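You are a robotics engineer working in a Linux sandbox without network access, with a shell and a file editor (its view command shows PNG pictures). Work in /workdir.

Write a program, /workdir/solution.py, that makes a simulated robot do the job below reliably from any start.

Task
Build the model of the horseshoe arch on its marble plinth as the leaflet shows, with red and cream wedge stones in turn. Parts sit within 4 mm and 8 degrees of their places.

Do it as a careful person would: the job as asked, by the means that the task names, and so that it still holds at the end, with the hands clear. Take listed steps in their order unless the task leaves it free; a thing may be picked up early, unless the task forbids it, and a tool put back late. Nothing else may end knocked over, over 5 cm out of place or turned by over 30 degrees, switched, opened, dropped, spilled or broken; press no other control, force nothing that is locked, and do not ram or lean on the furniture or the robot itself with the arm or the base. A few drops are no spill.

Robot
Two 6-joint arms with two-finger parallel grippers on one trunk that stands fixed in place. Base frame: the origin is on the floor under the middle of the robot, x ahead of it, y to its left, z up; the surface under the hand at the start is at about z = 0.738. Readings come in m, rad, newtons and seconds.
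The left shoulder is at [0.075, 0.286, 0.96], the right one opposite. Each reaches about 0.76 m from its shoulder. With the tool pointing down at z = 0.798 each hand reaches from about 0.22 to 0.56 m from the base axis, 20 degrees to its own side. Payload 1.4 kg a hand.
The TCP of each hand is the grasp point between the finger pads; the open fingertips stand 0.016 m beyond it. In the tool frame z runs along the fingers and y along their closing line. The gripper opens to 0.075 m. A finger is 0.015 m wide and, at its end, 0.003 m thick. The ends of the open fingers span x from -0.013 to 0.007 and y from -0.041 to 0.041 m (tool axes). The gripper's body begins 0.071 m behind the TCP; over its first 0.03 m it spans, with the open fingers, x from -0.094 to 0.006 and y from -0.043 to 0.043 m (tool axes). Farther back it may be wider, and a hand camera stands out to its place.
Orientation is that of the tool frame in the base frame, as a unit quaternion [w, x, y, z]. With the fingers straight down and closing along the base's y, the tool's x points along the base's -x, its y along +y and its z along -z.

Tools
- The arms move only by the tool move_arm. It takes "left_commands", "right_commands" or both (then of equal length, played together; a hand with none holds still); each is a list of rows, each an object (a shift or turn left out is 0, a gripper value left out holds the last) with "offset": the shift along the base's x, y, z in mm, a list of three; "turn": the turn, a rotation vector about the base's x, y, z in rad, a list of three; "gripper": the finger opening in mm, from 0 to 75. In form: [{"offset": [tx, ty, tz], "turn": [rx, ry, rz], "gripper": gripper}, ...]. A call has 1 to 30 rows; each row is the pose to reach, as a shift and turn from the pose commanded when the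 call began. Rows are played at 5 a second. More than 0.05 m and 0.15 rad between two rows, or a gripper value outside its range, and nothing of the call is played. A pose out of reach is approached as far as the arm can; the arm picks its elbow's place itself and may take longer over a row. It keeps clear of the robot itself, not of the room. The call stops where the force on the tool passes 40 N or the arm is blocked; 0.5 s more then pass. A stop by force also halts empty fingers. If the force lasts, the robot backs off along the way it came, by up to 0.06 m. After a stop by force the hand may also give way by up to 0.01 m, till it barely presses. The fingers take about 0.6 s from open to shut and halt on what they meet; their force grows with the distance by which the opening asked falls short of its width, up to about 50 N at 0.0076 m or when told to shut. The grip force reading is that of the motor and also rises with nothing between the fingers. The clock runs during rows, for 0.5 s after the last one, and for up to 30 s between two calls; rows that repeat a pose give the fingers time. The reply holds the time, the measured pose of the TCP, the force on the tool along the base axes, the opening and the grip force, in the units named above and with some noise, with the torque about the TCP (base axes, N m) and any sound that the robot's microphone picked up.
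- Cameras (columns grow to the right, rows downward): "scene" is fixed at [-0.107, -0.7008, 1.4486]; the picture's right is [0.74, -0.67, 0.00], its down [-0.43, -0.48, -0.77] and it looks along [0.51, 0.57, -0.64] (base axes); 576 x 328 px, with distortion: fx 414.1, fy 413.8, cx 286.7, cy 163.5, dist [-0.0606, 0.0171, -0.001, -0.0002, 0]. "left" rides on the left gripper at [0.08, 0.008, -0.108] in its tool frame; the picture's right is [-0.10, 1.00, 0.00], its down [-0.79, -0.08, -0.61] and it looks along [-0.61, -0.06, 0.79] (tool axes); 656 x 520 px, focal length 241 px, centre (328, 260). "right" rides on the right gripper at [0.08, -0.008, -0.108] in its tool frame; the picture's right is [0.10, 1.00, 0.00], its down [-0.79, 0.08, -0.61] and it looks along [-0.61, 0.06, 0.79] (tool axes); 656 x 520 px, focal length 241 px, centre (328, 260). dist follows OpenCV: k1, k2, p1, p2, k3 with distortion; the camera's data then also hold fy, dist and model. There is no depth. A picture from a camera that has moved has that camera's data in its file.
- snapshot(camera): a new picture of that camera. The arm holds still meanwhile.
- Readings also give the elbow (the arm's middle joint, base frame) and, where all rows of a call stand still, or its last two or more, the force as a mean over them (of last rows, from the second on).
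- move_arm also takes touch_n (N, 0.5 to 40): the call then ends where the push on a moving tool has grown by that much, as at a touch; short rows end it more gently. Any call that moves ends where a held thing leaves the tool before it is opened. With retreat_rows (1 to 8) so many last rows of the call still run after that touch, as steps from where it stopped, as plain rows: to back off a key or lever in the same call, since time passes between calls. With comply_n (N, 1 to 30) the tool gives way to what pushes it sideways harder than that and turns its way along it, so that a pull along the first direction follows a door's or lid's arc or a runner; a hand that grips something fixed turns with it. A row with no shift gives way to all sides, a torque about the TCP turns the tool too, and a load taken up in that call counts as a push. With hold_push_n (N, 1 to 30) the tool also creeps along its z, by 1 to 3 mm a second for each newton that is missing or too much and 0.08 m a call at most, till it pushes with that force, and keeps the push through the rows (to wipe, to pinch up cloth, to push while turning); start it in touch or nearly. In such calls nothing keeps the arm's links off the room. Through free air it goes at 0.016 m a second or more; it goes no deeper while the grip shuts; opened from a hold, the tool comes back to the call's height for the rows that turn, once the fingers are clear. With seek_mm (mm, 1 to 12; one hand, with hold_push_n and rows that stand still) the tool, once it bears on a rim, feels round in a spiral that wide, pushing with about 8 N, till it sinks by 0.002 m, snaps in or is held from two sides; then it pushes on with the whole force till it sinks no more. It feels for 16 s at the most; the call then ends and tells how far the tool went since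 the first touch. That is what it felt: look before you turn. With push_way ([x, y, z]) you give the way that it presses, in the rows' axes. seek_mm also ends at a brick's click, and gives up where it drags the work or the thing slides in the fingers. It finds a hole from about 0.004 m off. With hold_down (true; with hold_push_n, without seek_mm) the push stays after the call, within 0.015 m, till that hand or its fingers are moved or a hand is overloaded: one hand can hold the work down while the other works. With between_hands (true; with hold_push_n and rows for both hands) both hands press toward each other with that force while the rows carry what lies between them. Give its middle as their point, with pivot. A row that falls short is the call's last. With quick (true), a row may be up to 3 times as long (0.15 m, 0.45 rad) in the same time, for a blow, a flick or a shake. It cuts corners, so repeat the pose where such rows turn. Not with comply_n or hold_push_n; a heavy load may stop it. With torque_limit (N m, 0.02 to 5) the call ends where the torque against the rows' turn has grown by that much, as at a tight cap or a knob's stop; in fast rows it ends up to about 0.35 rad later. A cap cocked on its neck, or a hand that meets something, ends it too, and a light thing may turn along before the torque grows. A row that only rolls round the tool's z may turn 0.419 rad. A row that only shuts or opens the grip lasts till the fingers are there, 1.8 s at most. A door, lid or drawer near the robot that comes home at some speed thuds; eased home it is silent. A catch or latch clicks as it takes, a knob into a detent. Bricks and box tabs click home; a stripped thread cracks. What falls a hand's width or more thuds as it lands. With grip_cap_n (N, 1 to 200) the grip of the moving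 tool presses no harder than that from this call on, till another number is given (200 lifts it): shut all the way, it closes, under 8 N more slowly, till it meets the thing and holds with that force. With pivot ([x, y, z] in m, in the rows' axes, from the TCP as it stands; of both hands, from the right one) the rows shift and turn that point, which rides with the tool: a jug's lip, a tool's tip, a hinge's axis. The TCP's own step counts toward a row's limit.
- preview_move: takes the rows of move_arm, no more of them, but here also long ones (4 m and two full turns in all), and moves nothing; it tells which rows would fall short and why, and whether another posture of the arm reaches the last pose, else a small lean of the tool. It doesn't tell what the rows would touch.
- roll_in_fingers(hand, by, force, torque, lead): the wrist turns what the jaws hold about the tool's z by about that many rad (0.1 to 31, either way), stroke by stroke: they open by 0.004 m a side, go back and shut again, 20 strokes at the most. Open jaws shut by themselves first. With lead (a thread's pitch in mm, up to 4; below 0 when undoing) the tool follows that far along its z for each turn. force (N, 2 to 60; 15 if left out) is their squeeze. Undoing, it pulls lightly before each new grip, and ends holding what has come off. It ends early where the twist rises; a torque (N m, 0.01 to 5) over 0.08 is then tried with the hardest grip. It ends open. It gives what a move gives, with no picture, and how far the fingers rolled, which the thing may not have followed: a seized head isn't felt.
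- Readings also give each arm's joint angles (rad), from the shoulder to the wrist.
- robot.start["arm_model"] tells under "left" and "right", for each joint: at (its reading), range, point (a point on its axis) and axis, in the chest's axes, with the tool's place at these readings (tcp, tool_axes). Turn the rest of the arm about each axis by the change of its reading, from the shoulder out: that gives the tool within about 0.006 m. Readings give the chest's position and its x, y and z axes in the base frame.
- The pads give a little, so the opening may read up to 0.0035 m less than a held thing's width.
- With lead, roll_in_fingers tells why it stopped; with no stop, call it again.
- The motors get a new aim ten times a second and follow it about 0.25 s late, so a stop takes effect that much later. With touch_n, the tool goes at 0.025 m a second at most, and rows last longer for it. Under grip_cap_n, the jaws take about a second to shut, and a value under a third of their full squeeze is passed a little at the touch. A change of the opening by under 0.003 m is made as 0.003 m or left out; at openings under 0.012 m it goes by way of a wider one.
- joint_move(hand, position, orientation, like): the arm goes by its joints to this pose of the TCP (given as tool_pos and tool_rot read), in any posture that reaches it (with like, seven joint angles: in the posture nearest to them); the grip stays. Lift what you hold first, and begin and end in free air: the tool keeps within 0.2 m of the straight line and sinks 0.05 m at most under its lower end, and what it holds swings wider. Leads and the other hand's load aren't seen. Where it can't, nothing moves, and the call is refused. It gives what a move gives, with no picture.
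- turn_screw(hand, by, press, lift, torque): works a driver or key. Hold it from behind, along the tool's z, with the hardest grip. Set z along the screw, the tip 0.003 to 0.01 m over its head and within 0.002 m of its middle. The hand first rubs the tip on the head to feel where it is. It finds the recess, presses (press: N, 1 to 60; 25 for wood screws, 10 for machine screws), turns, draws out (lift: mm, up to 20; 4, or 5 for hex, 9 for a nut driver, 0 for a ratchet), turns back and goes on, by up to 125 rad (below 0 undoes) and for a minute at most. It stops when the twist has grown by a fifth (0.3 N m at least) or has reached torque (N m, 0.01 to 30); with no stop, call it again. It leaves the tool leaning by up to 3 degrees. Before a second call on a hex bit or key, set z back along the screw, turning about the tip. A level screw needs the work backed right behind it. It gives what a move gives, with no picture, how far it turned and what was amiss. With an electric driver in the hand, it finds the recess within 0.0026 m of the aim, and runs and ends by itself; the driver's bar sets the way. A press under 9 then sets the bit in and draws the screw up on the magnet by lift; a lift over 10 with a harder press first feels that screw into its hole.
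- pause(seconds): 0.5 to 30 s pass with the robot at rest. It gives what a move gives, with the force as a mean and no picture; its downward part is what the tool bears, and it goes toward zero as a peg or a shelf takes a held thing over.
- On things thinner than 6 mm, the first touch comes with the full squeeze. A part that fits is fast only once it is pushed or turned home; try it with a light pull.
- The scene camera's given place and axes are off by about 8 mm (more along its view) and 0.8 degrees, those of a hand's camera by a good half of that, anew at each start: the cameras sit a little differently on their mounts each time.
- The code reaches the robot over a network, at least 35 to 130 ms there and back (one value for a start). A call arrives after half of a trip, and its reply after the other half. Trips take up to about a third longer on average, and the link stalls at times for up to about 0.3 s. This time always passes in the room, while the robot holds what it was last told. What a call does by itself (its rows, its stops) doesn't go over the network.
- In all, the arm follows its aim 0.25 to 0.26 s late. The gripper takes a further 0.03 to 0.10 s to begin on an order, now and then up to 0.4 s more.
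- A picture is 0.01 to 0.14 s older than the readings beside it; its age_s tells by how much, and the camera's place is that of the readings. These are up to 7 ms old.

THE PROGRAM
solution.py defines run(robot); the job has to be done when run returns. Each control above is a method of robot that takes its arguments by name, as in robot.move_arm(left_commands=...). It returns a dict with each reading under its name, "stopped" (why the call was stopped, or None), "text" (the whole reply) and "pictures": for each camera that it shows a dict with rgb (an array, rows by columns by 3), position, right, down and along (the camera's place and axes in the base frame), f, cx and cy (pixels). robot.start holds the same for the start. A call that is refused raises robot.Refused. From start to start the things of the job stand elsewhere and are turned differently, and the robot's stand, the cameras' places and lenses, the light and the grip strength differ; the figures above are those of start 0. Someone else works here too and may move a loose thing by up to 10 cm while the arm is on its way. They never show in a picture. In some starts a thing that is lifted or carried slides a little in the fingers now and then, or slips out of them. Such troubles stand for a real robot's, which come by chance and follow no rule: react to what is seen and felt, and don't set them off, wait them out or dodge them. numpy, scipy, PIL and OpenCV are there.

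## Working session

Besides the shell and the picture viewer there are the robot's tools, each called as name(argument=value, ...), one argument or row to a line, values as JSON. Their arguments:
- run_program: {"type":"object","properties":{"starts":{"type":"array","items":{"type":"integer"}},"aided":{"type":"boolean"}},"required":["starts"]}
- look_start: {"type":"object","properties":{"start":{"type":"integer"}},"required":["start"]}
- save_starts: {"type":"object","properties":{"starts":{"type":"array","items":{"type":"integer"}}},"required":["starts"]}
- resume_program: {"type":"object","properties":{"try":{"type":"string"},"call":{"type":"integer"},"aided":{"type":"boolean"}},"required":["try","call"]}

Start 0 reads:
time: 0.0
left_tool_pos: [0.2657, 0.0628, 0.962]
left_tool_rot: [0.001, 0.002, 1.0, -0.003]
left_force: [0.3, 0.4, -0.2]
left_moment: [-0.03, 0.02, 0.03]
left_width: 0.0749
left_gripper_force: 0.0
left_joint angles: [0.757, 0.272, 0.0, 1.585, 1.279, 1.567, 0.756]
left_elbow: [0.1261, 0.2369, 1.214]
right_tool_pos: [0.3333, -0.2116, 0.9848]
right_tool_rot: [-0.001, 0.001, 1.0, 0.001]
right_force: [0.9, -0.4, 0.2]
right_moment: [-0.01, -0.03, -0.01]
right_width: 0.0749
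right_gripper_force: 0.1
right_joint angles: [0.271, 0.22, 0.0, 1.562, 1.361, 1.567, 0.272]
right_elbow: [0.1351, -0.279, 1.218]
chest position: [0.0001, 0.0001, 0.9601]
chest axes: [[1.0, 0.0, 0.0], [0.0, 1.0, 0.0], [0.0, 0.0, 1.0]]
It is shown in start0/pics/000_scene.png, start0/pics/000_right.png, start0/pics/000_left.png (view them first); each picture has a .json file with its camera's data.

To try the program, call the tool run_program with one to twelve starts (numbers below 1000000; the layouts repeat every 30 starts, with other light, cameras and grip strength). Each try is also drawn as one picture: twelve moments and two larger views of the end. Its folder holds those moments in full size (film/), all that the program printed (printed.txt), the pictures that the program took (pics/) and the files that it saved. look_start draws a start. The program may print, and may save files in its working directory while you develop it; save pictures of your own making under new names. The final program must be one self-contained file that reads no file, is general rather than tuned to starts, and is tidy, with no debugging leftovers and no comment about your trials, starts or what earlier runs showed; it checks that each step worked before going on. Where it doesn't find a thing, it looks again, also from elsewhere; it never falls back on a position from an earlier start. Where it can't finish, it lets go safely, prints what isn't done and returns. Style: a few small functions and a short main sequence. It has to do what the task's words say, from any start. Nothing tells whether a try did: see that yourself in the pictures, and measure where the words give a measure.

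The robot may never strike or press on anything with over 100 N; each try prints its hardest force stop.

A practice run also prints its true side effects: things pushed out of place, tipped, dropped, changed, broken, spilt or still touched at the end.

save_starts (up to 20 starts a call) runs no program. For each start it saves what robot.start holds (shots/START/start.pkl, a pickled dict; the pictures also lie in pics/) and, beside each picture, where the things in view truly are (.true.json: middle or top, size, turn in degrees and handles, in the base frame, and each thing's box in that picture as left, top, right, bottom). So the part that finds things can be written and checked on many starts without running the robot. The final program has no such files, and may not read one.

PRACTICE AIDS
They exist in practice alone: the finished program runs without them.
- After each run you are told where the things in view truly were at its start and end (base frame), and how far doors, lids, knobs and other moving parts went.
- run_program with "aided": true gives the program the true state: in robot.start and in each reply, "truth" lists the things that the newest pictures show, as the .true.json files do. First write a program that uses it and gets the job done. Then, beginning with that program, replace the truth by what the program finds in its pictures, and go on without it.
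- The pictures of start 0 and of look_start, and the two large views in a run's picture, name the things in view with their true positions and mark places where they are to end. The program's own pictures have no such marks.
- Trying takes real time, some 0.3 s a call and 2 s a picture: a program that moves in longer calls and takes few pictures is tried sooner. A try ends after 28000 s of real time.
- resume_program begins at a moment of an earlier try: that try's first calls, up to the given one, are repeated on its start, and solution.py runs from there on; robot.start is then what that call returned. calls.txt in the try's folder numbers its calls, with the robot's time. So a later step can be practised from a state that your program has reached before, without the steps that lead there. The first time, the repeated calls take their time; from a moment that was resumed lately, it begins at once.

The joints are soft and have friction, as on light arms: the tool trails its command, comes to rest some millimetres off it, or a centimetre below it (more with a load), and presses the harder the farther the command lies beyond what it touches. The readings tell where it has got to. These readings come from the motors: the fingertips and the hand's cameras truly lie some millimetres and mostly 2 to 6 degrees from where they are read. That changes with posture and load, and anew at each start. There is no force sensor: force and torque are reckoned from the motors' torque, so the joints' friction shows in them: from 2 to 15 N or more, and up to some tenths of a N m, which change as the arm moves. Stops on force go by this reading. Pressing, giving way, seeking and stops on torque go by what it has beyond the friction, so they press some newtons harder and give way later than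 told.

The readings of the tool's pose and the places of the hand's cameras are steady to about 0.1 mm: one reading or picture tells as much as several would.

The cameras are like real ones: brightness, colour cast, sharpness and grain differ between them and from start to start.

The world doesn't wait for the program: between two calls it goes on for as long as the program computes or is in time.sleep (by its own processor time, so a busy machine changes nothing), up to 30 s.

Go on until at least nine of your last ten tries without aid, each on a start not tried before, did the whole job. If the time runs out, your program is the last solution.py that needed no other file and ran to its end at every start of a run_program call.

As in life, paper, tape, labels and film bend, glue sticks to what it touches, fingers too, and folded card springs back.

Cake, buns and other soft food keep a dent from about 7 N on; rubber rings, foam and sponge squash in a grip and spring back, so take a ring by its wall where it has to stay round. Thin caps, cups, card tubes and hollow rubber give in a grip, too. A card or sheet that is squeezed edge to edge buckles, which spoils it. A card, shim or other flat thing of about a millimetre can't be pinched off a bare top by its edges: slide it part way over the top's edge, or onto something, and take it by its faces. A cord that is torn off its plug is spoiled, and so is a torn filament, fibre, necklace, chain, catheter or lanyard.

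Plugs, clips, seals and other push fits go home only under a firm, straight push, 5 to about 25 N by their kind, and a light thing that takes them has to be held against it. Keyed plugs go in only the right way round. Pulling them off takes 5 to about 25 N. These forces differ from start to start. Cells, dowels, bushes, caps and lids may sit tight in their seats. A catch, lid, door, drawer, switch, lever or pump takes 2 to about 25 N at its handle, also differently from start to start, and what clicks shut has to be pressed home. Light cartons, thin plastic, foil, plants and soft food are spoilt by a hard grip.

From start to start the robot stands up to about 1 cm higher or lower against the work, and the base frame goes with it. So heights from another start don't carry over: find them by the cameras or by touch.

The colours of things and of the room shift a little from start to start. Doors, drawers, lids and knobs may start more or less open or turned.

```bash
cd /workdir; ls -laR . | head -50; cat start0/pics/*.json; nproc; free -g; python3 -V; python3 -c "import cv2, scipy, numpy; print(cv2.__version__, scipy.__version__, numpy.__version__)"; pip list 2>/dev/null
```

```text
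.:
total 16
drwxr-xr-x  4 agent agent 4096 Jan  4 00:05 .
drwxr-xr-x 22 root  root  4096 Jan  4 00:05 ..
drwxr-xr-x  2 agent agent 4096 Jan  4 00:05 pics
drwxr-xr-x  3 agent agent 4096 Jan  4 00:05 start0

./pics:
total 8
drwxr-xr-x 2 agent agent 4096 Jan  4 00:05 .
drwxr-xr-x 4 agent agent 4096 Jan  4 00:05 ..

./start0:
total 12
drwxr-xr-x 3 agent agent 4096 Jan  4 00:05 .
drwxr-xr-x 4 agent agent 4096 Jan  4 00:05 ..
drwxr-xr-x 2 agent agent 4096 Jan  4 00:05 pics

./start0/pics:
total 1296
drwxr-xr-x 2 agent agent   4096 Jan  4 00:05 .
drwxr-xr-x 3 agent agent   4096 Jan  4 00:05 ..
-rw-r--r-- 1 agent agent    198 Jan  1  1970 000_left.json
-rw-r--r-- 1 agent agent 528443 Jan  1  1970 000_left.png
-rw-r--r-- 1 agent agent    196 Jan  1  1970 000_right.json
-rw-r--r-- 1 agent agent 442316 Jan  1  1970 000_right.png
-rw-r--r-- 1 agent agent    273 Jan  1  1970 000_scene.json
-rw-r--r-- 1 agent agent 330051 Jan  1  1970 000_scene.png
{"position": [0.1852, 0.071, 1.0695], "right": [0.0986, 0.9952, -0.0047], "down": [0.7856, -0.075, 0.6143], "along": [0.6109, -0.0642, -0.7892], "f": 240.9, "cx": 328.0, "cy": 260.0, "age_s": 0.087}{"position": [0.2547, -0.2191, 1.0922], "right": [-0.0969, 0.9953, 0.0042], "down": [0.7876, 0.074, 0.6117], "along": [0.6085, 0.0626, -0.7911], "f": 240.9, "cx": 328.0, "cy": 260.0, "age_s": 0.1}{"position": [-0.107, -0.7008, 1.4486], "right": [0.7414, -0.671, 0.0], "down": [-0.4313, -0.4766, -0.766], "along": [0.514, 0.568, -0.6428], "f": 414.1, "cx": 286.7, "cy": 163.5, "fy": 413.8, "dist": [-0.0606, 0.0171, -0.001, -0.0002, 0], "model": "radial", "age_s": 0.08}2
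               total        used        free      shared  buff/cache   available
Mem:               3           0           3           0           0           3
Swap:              0           0           0
Python 3.13.15
4.12.0 1.16.1 2.3.5
```

View /workdir/start0/pics/000_scene.png

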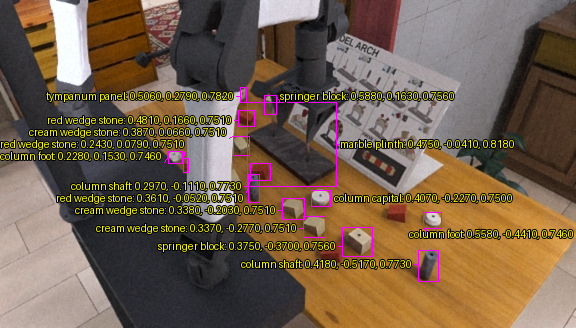

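View /workdir/start0/pics/000_right.png

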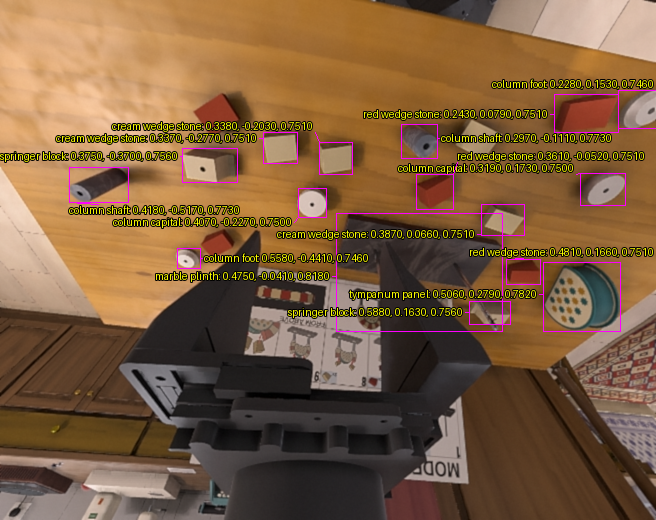

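View /workdir/start0/pics/000_left.png

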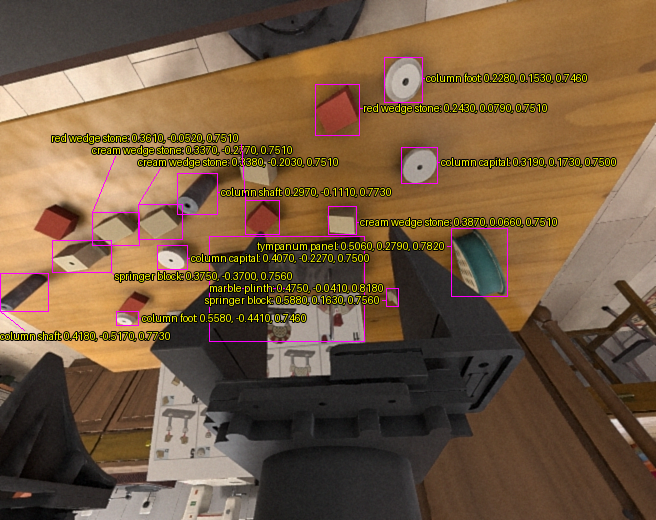

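save_starts(
  starts=[0,1,2,3,4,5,6,7,8,9,10,11,12,13,14,15,16,17,18,19],
)

```text
shots/0: start.pkl, pics/000_scene.true.json, pics/000_right.true.json, pics/000_left.true.json
shots/1: start.pkl, pics/000_scene.true.json, pics/000_right.true.json, pics/000_left.true.json
shots/2: start.pkl, pics/000_scene.true.json, pics/000_right.true.json, pics/000_left.true.json
shots/3: start.pkl, pics/000_scene.true.json, pics/000_right.true.json, pics/000_left.true.json
shots/4: start.pkl, pics/000_scene.true.json, pics/000_right.true.json, pics/000_left.true.json
shots/5: start.pkl, pics/000_scene.true.json, pics/000_right.true.json, pics/000_left.true.json
shots/6: start.pkl, pics/000_scene.true.json, pics/000_right.true.json, pics/000_left.true.json
shots/7: start.pkl, pics/000_scene.true.json, pics/000_right.true.json, pics/000_left.true.json
shots/8: start.pkl, pics/000_scene.true.json, pics/000_right.true.json, pics/000_left.true.json
shots/9: start.pkl, pics/000_scene.true.json, pics/000_right.true.json, pics/000_left.true.json
shots/10: start.pkl, pics/000_scene.true.json, pics/000_right.true.json, pics/000_left.true.json
shots/11: start.pkl, pics/000_scene.true.json, pics/000_right.true.json, pics/000_left.true.json
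shots/12: start.pkl, pics/000_scene.true.json, pics/000_right.true.json, pics/000_left.true.json
shots/13: start.pkl, pics/000_scene.true.json, pics/000_right.true.json, pics/000_left.true.json
shots/14: start.pkl, pics/000_scene.true.json, pics/000_right.true.json, pics/000_left.true.json
shots/15: start.pkl, pics/000_scene.true.json, pics/000_right.true.json, pics/000_left.true.json
shots/16: start.pkl, pics/000_scene.true.json, pics/000_right.true.json, pics/000_left.true.json
shots/17: start.pkl, pics/000_scene.true.json, pics/000_right.true.json, pics/000_left.true.json
shots/18: start.pkl, pics/000_scene.true.json, pics/000_right.true.json, pics/000_left.true.json
shots/19: start.pkl, pics/000_scene.true.json, pics/000_right.true.json, pics/000_left.true.json
```

save_starts(
  starts=[20,21,22,23,24,25,26,27,28,29],
)

```text
shots/20: start.pkl, pics/000_scene.true.json, pics/000_right.true.json, pics/000_left.true.json
shots/21: start.pkl, pics/000_scene.true.json, pics/000_right.true.json, pics/000_left.true.json
shots/22: start.pkl, pics/000_scene.true.json, pics/000_right.true.json, pics/000_left.true.json
shots/23: start.pkl, pics/000_scene.true.json, pics/000_right.true.json, pics/000_left.true.json
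shots/24: start.pkl, pics/000_scene.true.json, pics/000_right.true.json, pics/000_left.true.json
shots/25: start.pkl, pics/000_scene.true.json, pics/000_right.true.json, pics/000_left.true.json
shots/26: start.pkl, pics/000_scene.true.json, pics/000_right.true.json, pics/000_left.true.json
shots/27: start.pkl, pics/000_scene.true.json, pics/000_right.true.json, pics/000_left.true.json
shots/28: start.pkl, pics/000_scene.true.json, pics/000_right.true.json, pics/000_left.true.json
shots/29: start.pkl, pics/000_scene.true.json, pics/000_right.true.json, pics/000_left.true.json
```

```bash
cd /workdir; ls -R shots/0; cat shots/0/pics/000_right.true.json; echo; python3 -c "
import pickle
d=pickle.load(open('shots/0/start.pkl','rb'))
for k,v in d.items():
    if k!='pictures': print(k, v)
for k,v in d['pictures'].items():
    print(k, {a:(b if a!='rgb' else b.shape) for a,b in v.items()})
"
```

```text
shots/0:
pics
start.pkl

shots/0/pics:
000_left.json
000_left.png
000_left.true.json
000_right.json
000_right.png
000_right.true.json
000_scene.json
000_scene.png
000_scene.true.json
{"time_s": 0.0, "things": [{"name": "marble plinth", "centre": [0.475, -0.041, 0.818], "size": [0.26, 0.1, 0.16], "yaw": 88.0, "tilt": 0, "foot_top_z": [0.738, 0.898], "box": [336, 213, 502, 331]}, {"name": "column foot", "centre": [0.228, 0.153, 0.746], "size": [0.039, 0.039, 0.016], "yaw": -4.0, "tilt": 0, "foot_top_z": [0.738, 0.754], "box": [618, 90, 656, 128]}, {"name": "column shaft", "centre": [0.297, -0.111, 0.773], "size": [0.024, 0.024, 0.07], "yaw": -164.0, "tilt": 0, "foot_top_z": [0.738, 0.808], "box": [401, 124, 437, 158]}, {"name": "column capital", "centre": [0.319, 0.173, 0.75], "size": [0.042, 0.042, 0.024], "yaw": 177.0, "tilt": 0, "foot_top_z": [0.738, 0.762], "box": [580, 173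, 625, 205]}, {"name": "springer block", "centre": [0.588, 0.163, 0.756], "size": [0.055, 0.03, 0.036], "yaw": 98.0, "tilt": 0, "foot_top_z": [0.738, 0.774], "box": [469, 301, 510, 324]}, {"name": "column foot", "centre": [0.558, -0.441, 0.746], "size": [0.039, 0.039, 0.016], "yaw": -87.0, "tilt": 0, "foot_top_z": [0.738, 0.754], "box": [177, 248, 200, 268]}, {"name": "column shaft", "centre": [0.418, -0.517, 0.773], "size": [0.024, 0.024, 0.07], "yaw": -31.0, "tilt": 0, "foot_top_z": [0.738, 0.808], "box": [69, 167, 128, 202]}, {"name": "column capital", "centre": [0.407, -0.227, 0.75], "size": [0.042, 0.042, 0.024], "yaw": -112.0, "tilt": 0, "foot_top_z": [0.738, 0.762], "box": [298, 188, 326, 217]}, {"name": "springer block", "centre": [0.375, -0.37, 0.756], "size": [0.055, 0.03, 0.036], "yaw": -90.0, "tilt": 0, "foot_top_z": [0.738, 0.774], "box": [182, 148, 237, 182]}, {"name": "tympanum panel", "centre": [0.506, 0.279, 0.782], "size": [0.123, 0.037, 0.089], "yaw": 20.0, "tilt": 0, "foot_top_z": [0.738, 0.827], "box": [543, 262, 620, 331]}, {"name": "red wedge stone", "centre": [0.243, 0.079, 0.751], "size": [0.033, 0.03, 0.039], "yaw": -70.0, "tilt": 80, "foot_top_z": [0.731, 0.77], "box": [554, 94, 618, 132]}, {"name": "cream wedge stone", "centre": [0.338, -0.203, 0.751], "size": [0.033, 0.03, 0.039], "yaw": -78.0, "tilt": 80, "foot_top_z": [0.731, 0.77], "box": [319, 142, 352, 174]}, {"name": "red wedge stone", "centre": [0.481, 0.166, 0.751], "size": [0.033, 0.03, 0.039], "yaw": -64.0, "tilt": 80, "foot_top_z": [0.731, 0.77], "box": [506, 259, 540, 284]}, {"name": "cream wedge stone", "centre": [0.337, -0.277, 0.751], "size": [0.033, 0.03, 0.039], "yaw": -79.0, "tilt": 80, "foot_top_z": [0.731, 0.77], "box": [263, 132, 297, 163]}, {"name": "red wedge stone", "centre":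 [0.361, -0.052, 0.751], "size": [0.033, 0.03, 0.039], "yaw": -58.0, "tilt": 80, "foot_top_z": [0.731, 0.77], "box": [416, 174, 453, 209]}, {"name": "cream wedge stone", "centre": [0.387, 0.066, 0.751], "size": [0.033, 0.03, 0.039], "yaw": -92.0, "tilt": 80, "foot_top_z": [0.731, 0.77], "box": [481, 204, 524, 235]}]}
stopped None
text time: 0.0
left_tool_pos: [0.2657, 0.0628, 0.962]
left_tool_rot: [0.001, 0.002, 1.0, -0.003]
left_force: [0.3, 0.4, -0.2]
left_moment: [-0.03, 0.02, 0.03]
left_width: 0.0749
left_gripper_force: 0.0
left_joint angles: [0.757, 0.272, 0.0, 1.585, 1.279, 1.567, 0.756]
left_elbow: [0.1261, 0.2369, 1.214]
right_tool_pos: [0.3333, -0.2116, 0.9848]
right_tool_rot: [-0.001, 0.001, 1.0, 0.001]
right_force: [0.9, -0.4, 0.2]
right_moment: [-0.01, -0.03, -0.01]
right_width: 0.0749
right_gripper_force: 0.1
right_joint angles: [0.271, 0.22, 0.0, 1.562, 1.361, 1.567, 0.272]
right_elbow: [0.1351, -0.279, 1.218]
chest position: [0.0001, 0.0001, 0.9601]
chest axes: [[1.0, 0.0, 0.0], [0.0, 1.0, 0.0], [0.0, 0.0, 1.0]]
time 0.0
left_tool_pos [0.2657, 0.0628, 0.962]
left_tool_rot [0.001, 0.002, 1.0, -0.003]
left_force [0.3, 0.4, -0.2]
left_moment [-0.03, 0.02, 0.03]
left_width 0.0749
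left_gripper_force 0.0
left_joint angles [0.757, 0.272, 0.0, 1.585, 1.279, 1.567, 0.756]
left_elbow [0.1261, 0.2369, 1.214]
right_tool_pos [0.3333, -0.2116, 0.9848]
right_tool_rot [-0.001, 0.001, 1.0, 0.001]
right_force [0.9, -0.4, 0.2]
right_moment [-0.01, -0.03, -0.01]
right_width 0.0749
right_gripper_force 0.1
right_joint angles [0.271, 0.22, 0.0, 1.562, 1.361, 1.567, 0.272]
right_elbow [0.1351, -0.279, 1.218]
chest position [0.0001, 0.0001, 0.9601]
chest axes [[1.0, 0.0, 0.0], [0.0, 1.0, 0.0], [0.0, 0.0, 1.0]]
arm_model {'left': {'at': [0.75817, 0.27262, 0.0, 1.58441, 1.2788, 1.56713, 0.75555], 'range': [[-2.58309, 3.01942], [-1.53589, 2.05949], [0.0, 0.0], [0.03491, 3.05433], [-1.53589, 1.53589], [0.03491, 3.10669], [-2.05949, 2.05949]], 'point': [[0.06, 0.3, -0.0409], [0.0745, 0.2862, 0.0], [0.0745, 0.2862, 0.0], [0.1261, 0.2373, 0.2542], [0.3091, 0.0641, 0.2426], [0.3381, 0.0367, 0.1688], [0.3094, 0.0636, 0.1333]], 'axis': [[0.0, 0.0, -1.0], [0.6876, 0.7261, 0.0], [0.0, 0.0, 0.0], [0.6876, 0.7261, 0.0], [0.6876, 0.7261, 0.0], [0.7261, -0.6876, 0.0056], [-0.0015, 0.0065, 1.0]], 'slides': [False, False, False, False, False, False, False], 'tcp': [0.2656, 0.0628, 0.0022], 'tool_axes': [[-1.0, 0.0026, -0.0015], [0.0026, 1.0, -0.0065], [0.0015, -0.0065, -1.0]]}, 'right': {'at': [0.27, 0.21991, 0.0, 1.56172, 1.36101, 1.568, 0.2721], 'range': [[-2.58309, 3.01942], [-1.53589, 2.05949], [0.0, 0.0], [0.03491, 3.05433], [-1.53589, 1.53589], [0.03491, 3.10669], [-2.05949, 2.05949]], 'point': [[0.06, -0.3, -0.0409], [0.0793, -0.2946, 0.0], [0.0793, -0.2946, 0.0], [0.1348, -0.2793, 0.2576], [0.3778, -0.212, 0.265], [0.4158, -0.2015, 0.191], [0.3776, -0.212, 0.1557]], 'axis': [[0.0, 0.0, 1.0], [-0.2667, 0.9638, 0.0], [0.0, 0.0, 0.0], [-0.2667, 0.9638, 0.0], [-0.2667, 0.9638, 0.0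], [-0.9638, -0.2667, 0.001], [-0.0017, 0.0025, -1.0]], 'slides': [False, False, False, False, False, False, False], 'tcp': [0.3334, -0.2116, 0.0248], 'tool_axes': [[-1.0, 0.0021, 0.0017], [0.0021, 1.0, 0.0025], [-0.0017, 0.0025, -1.0]]}}
scene {'position': array([-0.107 , -0.7008,  1.4486]), 'right': array([ 0.7414, -0.671 ,  0.    ]), 'down': array([-0.4313, -0.4766, -0.766 ]), 'along': array([ 0.514 ,  0.568 , -0.6428]), 'f': 414.1, 'cx': 286.7, 'cy': 163.5, 'fy': 413.8, 'dist': array([-0.0606,  0.0171, -0.001 , -0.0002,  0.    ]), 'model': 'radial', 'age_s': 0.08, 'rgb': (328, 576, 3)}
right {'position': array([ 0.2547, -0.2191,  1.0922]), 'right': array([-0.0969,  0.9953,  0.0042]), 'down': array([0.7876, 0.074 , 0.6117]), 'along': array([ 0.6085,  0.0626, -0.7911]), 'f': 240.9, 'cx': 328.0, 'cy': 260.0, 'age_s': 0.1, 'rgb': (520, 656, 3)}
left {'position': array([0.1852, 0.071 , 1.0695]), 'right': array([ 0.0986,  0.9952, -0.0047]), 'down': array([ 0.7856, -0.075 ,  0.6143]), 'along': array([ 0.6109, -0.0642, -0.7892]), 'f': 240.9, 'cx': 328.0, 'cy': 260.0, 'age_s': 0.087, 'rgb': (520, 656, 3)}
```

look_start(
  start=1,
)

```text
time: 0.0
left_tool_pos: [0.305, 0.132, 0.9677]
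left_tool_rot: [-0.003, 0.002, 1.0, -0.001]
left_force: [-0.8, 0.0, 0.0]
left_moment: [-0.05, -0.02, 0.0]
left_width: 0.075
left_gripper_force: 0.1
left_joint angles: [0.525, 0.244, 0.0, 1.6, 1.302, 1.566, 0.52]
left_elbow: [0.1321, 0.2579, 1.2162]
right_tool_pos: [0.2827, -0.1788, 1.0172]
right_tool_rot: [0.0, 0.001, 1.0, 0.003]
right_force: [1.1, -0.4, -0.2]
right_moment: [0.0, -0.02, 0.06]
right_width: 0.075
right_gripper_force: 0.1
right_joint angles: [0.424, 0.084, 0.0, 1.59, 1.464, 1.566, 0.426]
right_elbow: [0.099, -0.283, 1.2232]
chest position: [0.0001, 0.0001, 0.9601]
chest axes: [[1.0, 0.0, 0.0], [0.0, 1.0, 0.0], [0.0, 0.0, 1.0]]
pictures: runs/003_start1/pics/000_scene.png, runs/003_start1/pics/000_right.png, runs/003_start1/pics/000_left.png
```

```bash
cd /workdir; mkdir -p tmp; python3 -c "
import cv2, numpy as np
ims=[cv2.imread(f'shots/{i}/pics/000_scene.png') for i in range(12)]
print([i.shape for i in ims])
ims=[cv2.resize(i,(576,328)) for i in ims]
cv2.imwrite('tmp/scenes.png', np.vstack([np.hstack(ims[r*3:r*3+3]) for r in range(4)]))
ims=[cv2.imread(f'shots/{i}/pics/000_{c}.png') for i in range(3) for c in ('right','left')]
print([i.shape for i in ims])
cv2.imwrite('tmp/hands.png', np.vstack([np.hstack(ims[r*2:r*2+2]) for r in range(3)]))
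"
```

```text
[(328, 576, 3), (328, 576, 3), (328, 576, 3), (328, 576, 3), (328, 576, 3), (328, 576, 3), (328, 576, 3), (328, 576, 3), (328, 576, 3), (328, 576, 3), (328, 576, 3), (328, 576, 3)]
[(520, 656, 3), (520, 656, 3), (520, 656, 3), (520, 656, 3), (520, 656, 3), (520, 656, 3)]
```

View /workdir/tmp/scenes.png

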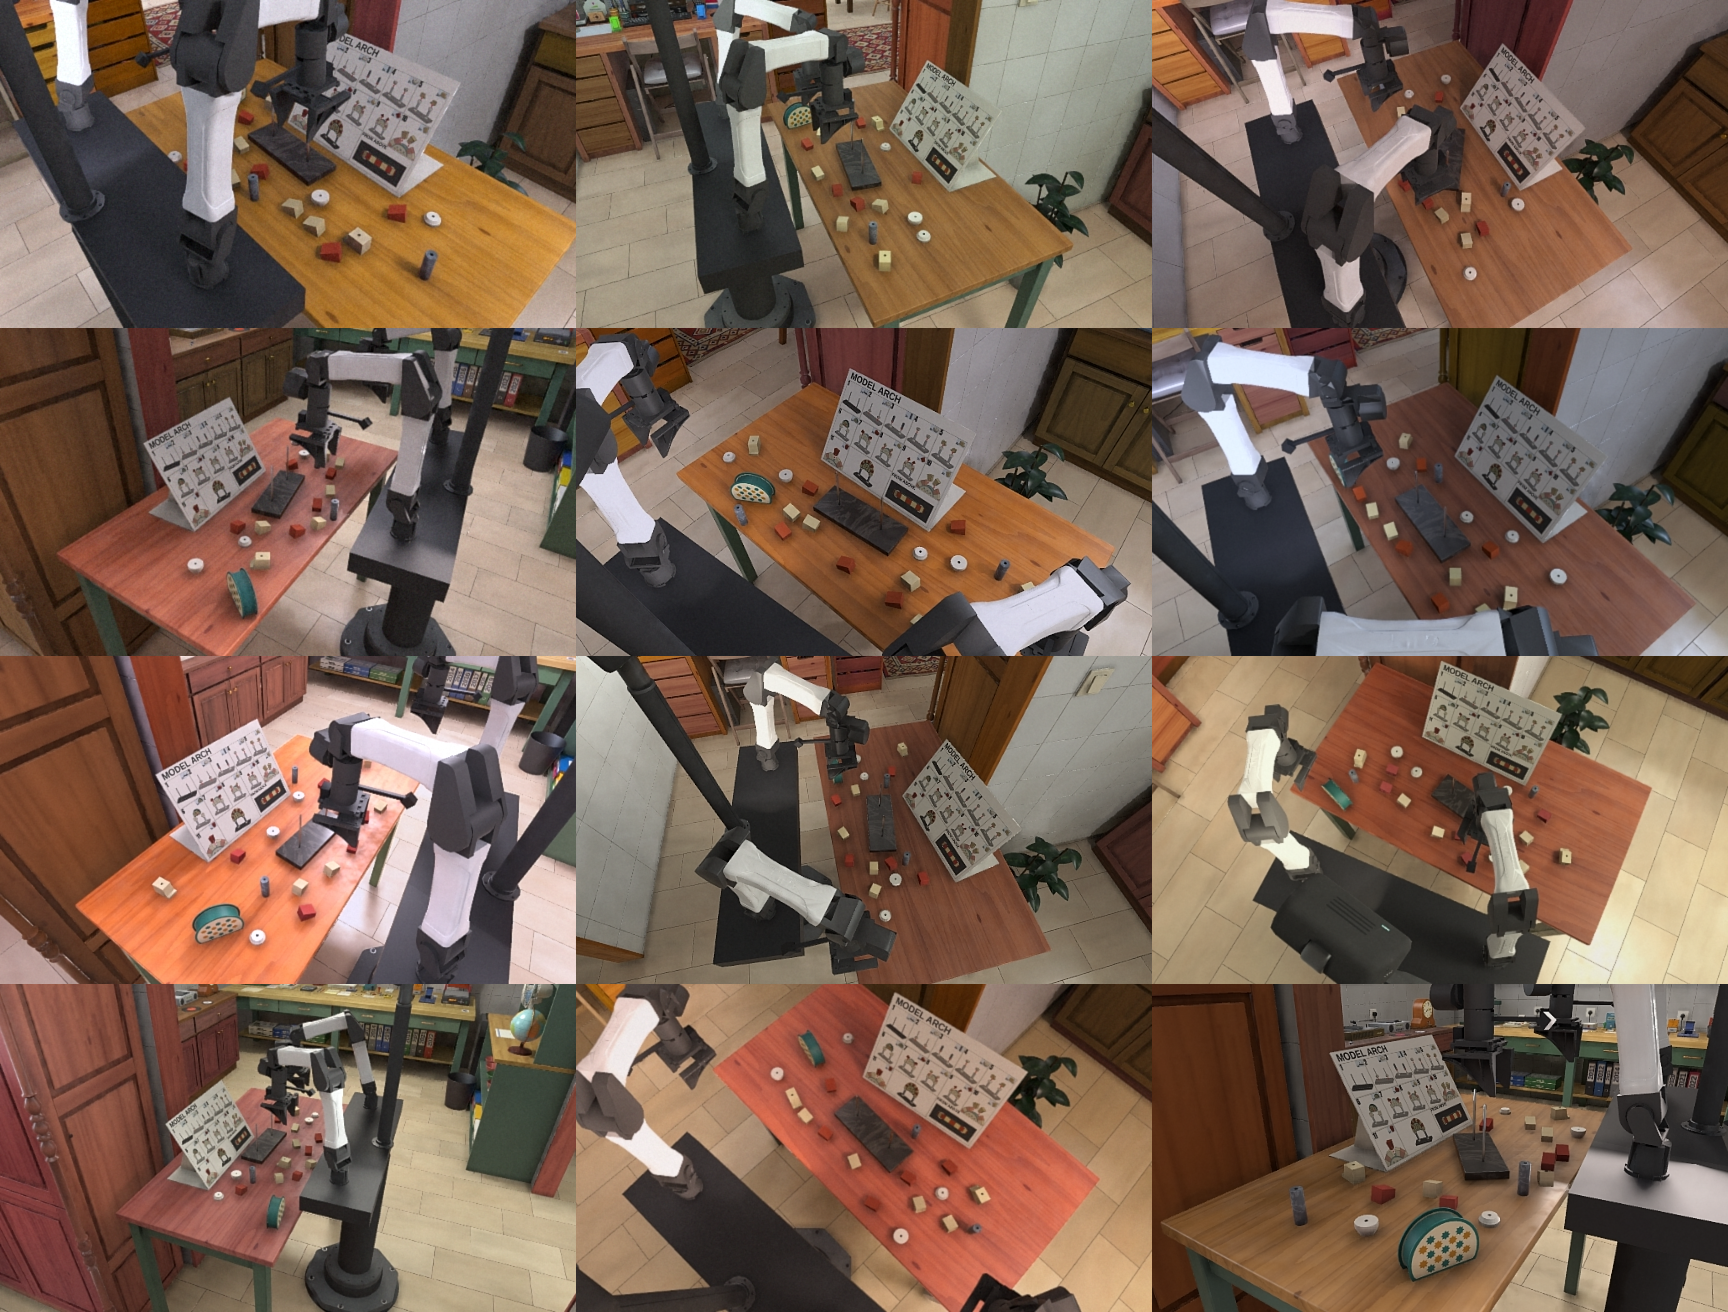

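View /workdir/tmp/hands.png

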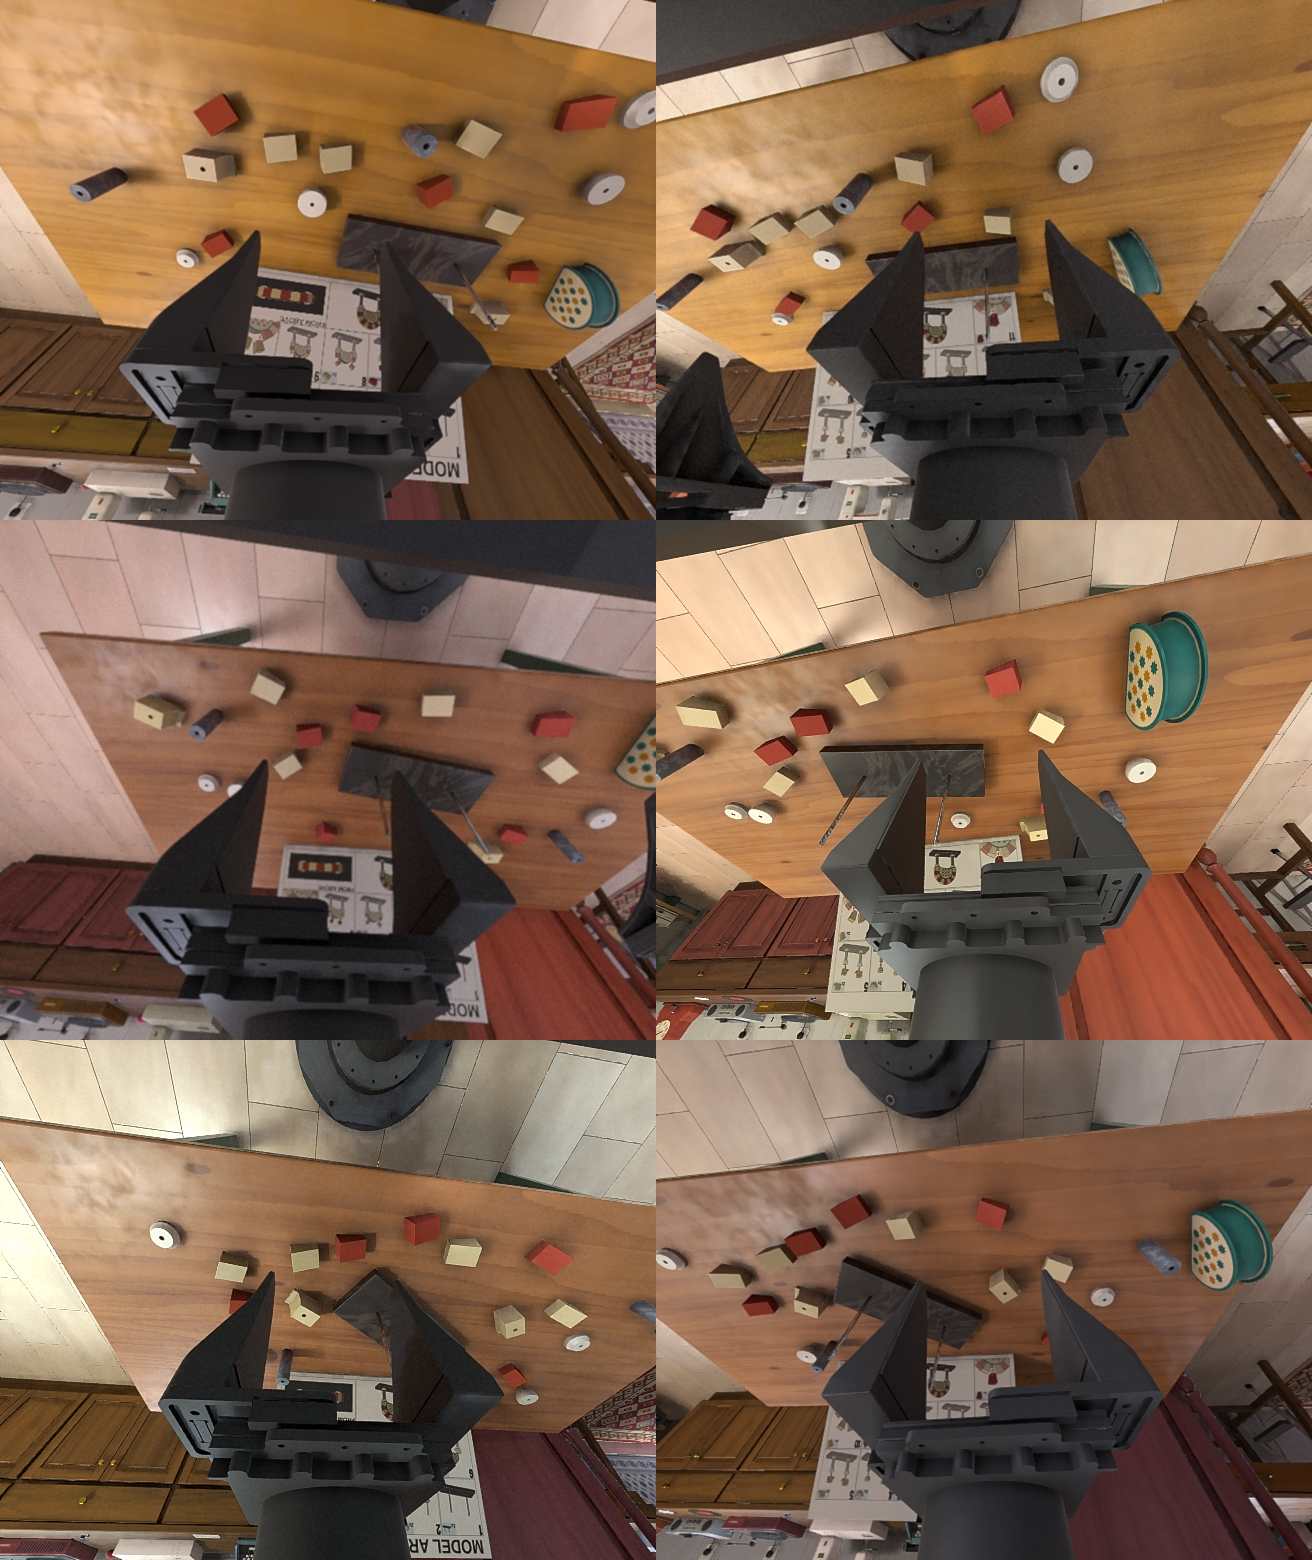

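```bash
cd /workdir; cat > tmp/truth.py <<'E'
import json, pickle, numpy as np
def truth(i):
    out={}
    for c in ('scene','right','left'):
        d=json.load(open(f'/workdir/shots/{i}/pics/000_{c}.true.json'))
        for t in d['things']:
            out[(t['name'],tuple(t['centre']))]=t
    return list(out.values())
if __name__=='__main__':
    from collections import Counter
    keys=set()
    for i in range(30):
        T=truth(i)
        for t in T: keys|=set(t)
        p=[t for t in T if t['name']=='marble plinth'][0]
        ty=[t for t in T if t['name'].startswith('tymp')]
        print(i,len(T),p['centre'],p['yaw'],p['size'],p['foot_top_z'], [(t['centre'][:2],t['yaw']) for t in ty])
    print(keys)
    S={}
    for i in range(30):
        for t in truth(i): S.setdefault(t['name'],Counter())[(tuple(t['size']),t['tilt'])]+=1
    for k,v in S.items(): print(k,v)
E
python3 tmp/truth.py; python3 -c "import matplotlib" ; which gcc g++ cc; python3 -c "import torch"; python3 -c "import sklearn"; python3 -c "import numba"
```

```text
0 16 [0.475, -0.041, 0.818] 88.0 [0.26, 0.1, 0.16] [0.738, 0.898] [([0.506, 0.279], 20.0)]
1 16 [0.447, -0.021, 0.824] -95.0 [0.26, 0.1, 0.16] [0.744, 0.904] [([0.325, 0.33], 11.0)]
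2 16 [0.524, 0.047, 0.812] -125.0 [0.26, 0.1, 0.16] [0.732, 0.892] [([0.432, 0.538], -159.0)]
3 16 [0.506, 0.128, 0.814] -84.0 [0.26, 0.1, 0.16] [0.734, 0.894] [([0.379, 0.594], 141.0)]
4 16 [0.507, 0.058, 0.818] -92.0 [0.26, 0.1, 0.16] [0.738, 0.898] [([0.402, 0.367], 115.0)]
5 16 [0.475, 0.083, 0.817] -85.0 [0.26, 0.1, 0.16] [0.737, 0.897] [([0.312, 0.389], -87.0)]
6 16 [0.479, -0.019, 0.822] -100.0 [0.26, 0.1, 0.16] [0.742, 0.902] [([0.543, 0.389], -128.0)]
7 16 [0.474, 0.026, 0.821] -96.0 [0.26, 0.1, 0.16] [0.741, 0.901] [([0.319, 0.313], -80.0)]
8 16 [0.498, -0.05, 0.811] -104.0 [0.26, 0.1, 0.16] [0.731, 0.891] [([0.351, 0.39], 67.0)]
9 16 [0.461, 0.027, 0.817] -94.0 [0.26, 0.1, 0.16] [0.737, 0.897] [([0.244, 0.443], -82.0)]
10 16 [0.537, 0.043, 0.825] -98.0 [0.26, 0.1, 0.16] [0.745, 0.905] [([0.63, 0.392], -109.0)]
11 16 [0.435, 0.118, 0.824] 121.0 [0.26, 0.1, 0.16] [0.744, 0.904] [([0.328, 0.538], -123.0)]
12 16 [0.484, 0.04, 0.813] -85.0 [0.26, 0.1, 0.16] [0.733, 0.893] [([0.448, 0.424], -97.0)]
13 16 [0.517, -0.072, 0.817] -85.0 [0.26, 0.1, 0.16] [0.737, 0.897] [([0.368, 0.309], -146.0)]
14 16 [0.429, -0.009, 0.822] -130.0 [0.26, 0.1, 0.16] [0.742, 0.902] [([0.679, 0.212], -20.0)]
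15 16 [0.507, 0.031, 0.812] -92.0 [0.26, 0.1, 0.16] [0.732, 0.892] [([0.615, 0.099], 96.0)]
16 16 [0.49, -0.047, 0.82] -89.0 [0.26, 0.1, 0.16] [0.74, 0.9] [([0.384, 0.244], 75.0)]
17 16 [0.483, 0.025, 0.812] 83.0 [0.26, 0.1, 0.16] [0.732, 0.892] [([0.434, 0.475], -165.0)]
18 16 [0.459, -0.007, 0.815] -99.0 [0.26, 0.1, 0.16] [0.735, 0.895] [([0.426, 0.305], 17.0)]
19 16 [0.47, 0.053, 0.82] -82.0 [0.26, 0.1, 0.16] [0.74, 0.9] [([0.686, 0.51], -40.0)]
20 16 [0.474, -0.055, 0.828] -94.0 [0.26, 0.1, 0.16] [0.748, 0.908] [([0.39, 0.212], -2.0)]
21 16 [0.519, -0.347, 0.83] -101.0 [0.26, 0.1, 0.16] [0.75, 0.91] [([0.555, -0.015], 173.0)]
22 16 [0.476, 0.008, 0.822] -86.0 [0.26, 0.1, 0.16] [0.742, 0.902] [([0.364, 0.316], -116.0)]
23 16 [0.458, 0.051, 0.827] -90.0 [0.26, 0.1, 0.16] [0.747, 0.907] [([0.379, 0.36], -170.0)]
24 16 [0.483, -0.076, 0.824] -84.0 [0.26, 0.1, 0.16] [0.744, 0.904] [([0.264, 0.313], 84.0)]
25 16 [0.588, 0.063, 0.829] -92.0 [0.26, 0.1, 0.16] [0.749, 0.909] [([0.635, 0.409], 159.0)]
26 16 [0.46, 0.018, 0.82] -89.0 [0.26, 0.1, 0.16] [0.74, 0.9] [([0.634, 0.285], 109.0)]
27 16 [0.492, 0.127, 0.827] -93.0 [0.26, 0.1, 0.16] [0.747, 0.907] [([0.432, 0.517], -121.0)]
28 16 [0.633, -0.024, 0.829] -97.0 [0.26, 0.1, 0.16] [0.749, 0.909] [([0.633, 0.371], -104.0)]
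29 16 [0.483, 0.071, 0.813] -85.0 [0.26, 0.1, 0.16] [0.733, 0.893] [([0.414, 0.341], 10.0)]
{'centre', 'size', 'yaw', 'name', 'box', 'tilt', 'foot_top_z'}
marble plinth Counter({((0.26, 0.1, 0.16), 0): 30})
column foot Counter({((0.039, 0.039, 0.016), 0): 60})
column shaft Counter({((0.024, 0.024, 0.07), 0): 60})
column capital Counter({((0.042, 0.042, 0.024), 0): 60})
springer block Counter({((0.055, 0.03, 0.036), 0): 60})
tympanum panel Counter({((0.123, 0.037, 0.089), 0): 30})
red wedge stone Counter({((0.033, 0.03, 0.039), 80): 90})
cream wedge stone Counter({((0.033, 0.03, 0.039), 80): 90})Traceback (most recent call last):
  File "<string>", line 1, in <module>
    import matplotlib
ModuleNotFoundError: No module named 'matplotlib'
which: no gcc in (/usr/local/sbin:/usr/local/bin:/usr/sbin:/usr/bin:/sbin:/bin)
which: no g++ in (/usr/local/sbin:/usr/local/bin:/usr/sbin:/usr/bin:/sbin:/bin)
which: no cc in (/usr/local/sbin:/usr/local/bin:/usr/sbin:/usr/bin:/sbin:/bin)
Traceback (most recent call last):
  File "<string>", line 1, in <module>
    import torch
ModuleNotFoundError: No module named 'torch'
Traceback (most recent call last):
  File "<string>", line 1, in <module>
    import sklearn
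ModuleNotFoundError: No module named 'sklearn'
Traceback (most recent call last):
  File "<string>", line 1, in <module>
    import numba
ModuleNotFoundError: No module named 'numba'
```

View /workdir/runs/003_start1/pics/000_left.png

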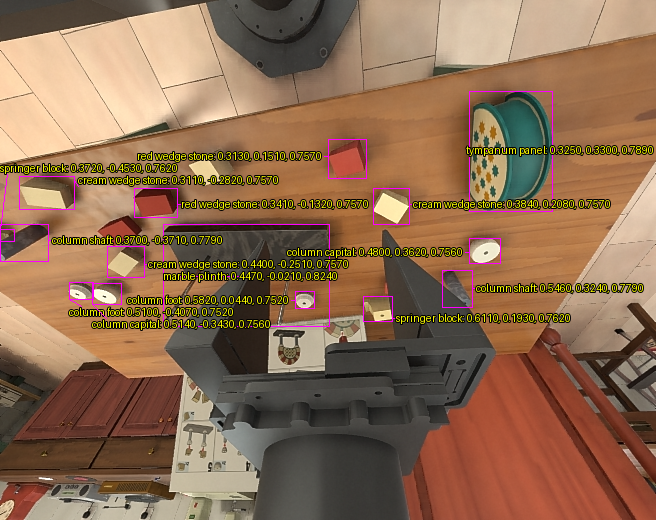

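```bash
cd /workdir; cat > solution.py <<'E'
import numpy as np, os, sys, time, pickle
from scipy.spatial.transform import Rotation as Rot
def q2R(q): return Rot.from_quat([q[1],q[2],q[3],q[0]]).as_matrix()
DOWN=np.diag([-1.,1,-1])
def run(robot):
    print(os.getcwd(), os.listdir('.'), os.path.exists('/workdir/tmp/truth.py'), sys.version, os.cpu_count())
    print([a for a in dir(robot) if not a.startswith('_')])
    s=robot.start
    print(s.get('truth'))
    cmd={h:(np.array(s[h+'_tool_pos']),q2R(s[h+'_tool_rot'])) for h in ('left','right')}
    def go(h,p,R):
        p0,R0=cmd[h]; d=np.array(p)-p0; w=Rot.from_matrix(R@R0.T).as_rotvec()
        n=int(max(np.linalg.norm(d)/0.04,np.linalg.norm(w)/0.13))+1
        rows=[dict(offset=list(d*1000*(i+1)/n),turn=list(w*(i+1)/n)) for i in range(n)]
        t=time.time()
        r=robot.move_arm(**{h+'_commands':rows})
        cmd[h]=(np.array(p),R)
        print(p,r['text'],list(r),list(r['pictures']),time.time()-t)
        return r
    R=Rot.from_rotvec([0,-0.9,0]).as_matrix()@DOWN
    go('right',[0.45,-0.2,1.0],R)
    for p in ([0.55,-0.2,1.0],[0.6,-0.15,0.97],[0.6,-0.05,0.97]):
        go('right',p,R)
        t=time.time(); r=robot.snapshot(camera='right'); print(r['text'],list(r),time.time()-t)
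    print(robot.preview_move(right_commands=[dict(offset=[400,0,0])]))
E
```

```text
(no output)
```

run_program(
  starts=[0],
  aided=true,
)

```text
start 0: the program ran to its end; ended at 5 s after 8 calls; force stops 0; side effects: none; picture: runs/004_start0/film.png
truly, at the start (base frame, m): marble plinth middle [0.475, -0.041, 0.818], turned 88.0 degrees; column foot middle [0.228, 0.153, 0.746], turned -4.0 degrees; column shaft middle [0.297, -0.111, 0.773], turned -164.0 degrees; column capital middle [0.319, 0.173, 0.75], turned 177.0 degrees; springer block middle [0.588, 0.163, 0.756], turned 98.0 degrees; column foot middle [0.558, -0.441, 0.746], turned -87.0 degrees; column shaft middle [0.418, -0.517, 0.773], turned -31.0 degrees; column capital middle [0.407, -0.227, 0.75], turned -112.0 degrees; springer block middle [0.375, -0.37, 0.756], turned -90.0 degrees; tympanum panel middle [0.506, 0.279, 0.782], turned 20.0 degrees; red wedge stone middle [0.243, 0.079, 0.751], turned -70.0 degrees; cream wedge stone middle [0.338, -0.203, 0.751], turned -78.0 degrees; red wedge stone middle [0.481, 0.166, 0.751], turned -64.0 degrees; cream wedge stone middle [0.337, -0.277, 0.751], turned -79.0 degrees; red wedge stone middle [0.361, -0.052, 0.751], turned -58.0 degrees; cream wedge stone middle [0.387, 0.066, 0.751], turned -92.0 degrees
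truly, at the end (base frame, m): marble plinth middle [0.475, -0.041, 0.818], turned 88.0 degrees; column foot middle [0.228, 0.153, 0.746], turned -4.0 degrees; column shaft middle [0.297, -0.111, 0.773], turned -164.0 degrees; column capital middle [0.319, 0.173, 0.75], turned 177.0 degrees; springer block middle [0.588, 0.163, 0.756], turned 98.0 degrees; column foot middle [0.558, -0.441, 0.746], turned -87.0 degrees; column shaft middle [0.418, -0.517, 0.773], turned -31.0 degrees; column capital middle [0.407, -0.227, 0.75], turned -112.0 degrees; springer block middle [0.375, -0.37, 0.756], turned -90.0 degrees; tympanum panel middle [0.506, 0.279, 0.782], turned 20.0 degrees; red wedge stone middle [0.243, 0.079, 0.751], turned -70.0 degrees; cream wedge stone middle [0.338, -0.203, 0.751], turned -78.0 degrees; red wedge stone middle [0.481, 0.166, 0.751], turned -64.0 degrees; cream wedge stone middle [0.337, -0.277, 0.751], turned -79.0 degrees; red wedge stone middle [0.361, -0.052, 0.751], turned -58.0 degrees; cream wedge stone middle [0.387, 0.066, 0.751], turned -92.0 degrees
ll short': 'row 1 (row 1: the arm is stretched; short by 0.346 m and 0.0 rad; no clear posture reaches the last pose from here)', 'truth': [{'name': 'marble plinth', 'centre': [0.475, -0.041, 0.818], 'size': [0.26, 0.1, 0.16], 'yaw': 88.0, 'tilt': 0, 'foot_top_z': [0.738, 0.898]}, {'name': 'column foot', 'centre': [0.228, 0.153, 0.746], 'size': [0.039, 0.039, 0.016], 'yaw': -4.0, 'tilt': 0, 'foot_top_z': [0.738, 0.754]}, {'name': 'column shaft', 'centre': [0.297, -0.111, 0.773], 'size': [0.024, 0.024, 0.07], 'yaw': -164.0, 'tilt': 0, 'foot_top_z': [0.738, 0.808]}, {'name': 'column capital', 'centre': [0.319, 0.173, 0.75], 'size': [0.042, 0.042, 0.024], 'yaw': 177.0, 'tilt': 0, 'foot_top_z':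 [0.738, 0.762]}, {'name': 'springer block', 'centre': [0.588, 0.163, 0.756], 'size': [0.055, 0.03, 0.036], 'yaw': 98.0, 'tilt': 0, 'foot_top_z': [0.738, 0.774]}, {'name': 'column foot', 'centre': [0.558, -0.441, 0.746], 'size': [0.039, 0.039, 0.016], 'yaw': -87.0, 'tilt': 0, 'foot_top_z': [0.738, 0.754]}, {'name': 'column shaft', 'centre': [0.418, -0.517, 0.773], 'size': [0.024, 0.024, 0.07], 'yaw': -31.0, 'tilt': 0, 'foot_top_z': [0.738, 0.808]}, {'name': 'column capital', 'centre': [0.407, -0.227, 0.75], 'size': [0.042, 0.042, 0.024], 'yaw': -112.0, 'tilt': 0, 'foot_top_z': [0.738, 0.762]}, {'name': 'springer block', 'centre': [0.375, -0.37, 0.756], 'size': [0.055, 0.03, 0.036], 'yaw': -90.0, 'tilt': 0, 'foot_top_z': [0.738, 0.774]}, {'name': 'tympanum panel', 'centre': [0.506, 0.279, 0.782], 'size': [0.123, 0.037, 0.089], 'yaw': 20.0, 'tilt': 0, 'foot_top_z': [0.738, 0.827]}, {'name': 'red wedge stone', 'centre': [0.243, 0.079, 0.751], 'size': [0.033, 0.03, 0.039], 'yaw': -70.0, 'tilt': 80, 'foot_top_z': [0.731, 0.77]}, {'name': 'cream wedge stone', 'centre': [0.338, -0.203, 0.751], 'size': [0.033, 0.03, 0.039], 'yaw': -78.0, 'tilt': 80, 'foot_top_z': [0.731, 0.77]}, {'name': 'red wedge stone', 'centre': [0.481, 0.166, 0.751], 'size': [0.033, 0.03, 0.039], 'yaw': -64.0, 'tilt': 80, 'foot_top_z': [0.731, 0.77]}, {'name': 'cream wedge stone', 'centre': [0.337, -0.277, 0.751], 'size': [0.033, 0.03, 0.039], 'yaw': -79.0, 'tilt': 80, 'foot_top_z': [0.731, 0.77]}, {'name': 'red wedge stone', 'centre': [0.361, -0.052, 0.751], 'size': [0.033, 0.03, 0.039], 'yaw': -58.0, 'tilt': 80, 'foot_top_z': [0.731, 0.77]}, {'name': 'cream wedge stone', 'centre': [0.387, 0.066, 0.751], 'size': [0.033, 0.03, 0.039], 'yaw': -92.0, 'tilt': 80, 'foot_top_z': [0.731, 0.77]}], 'pictures': {}}
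```

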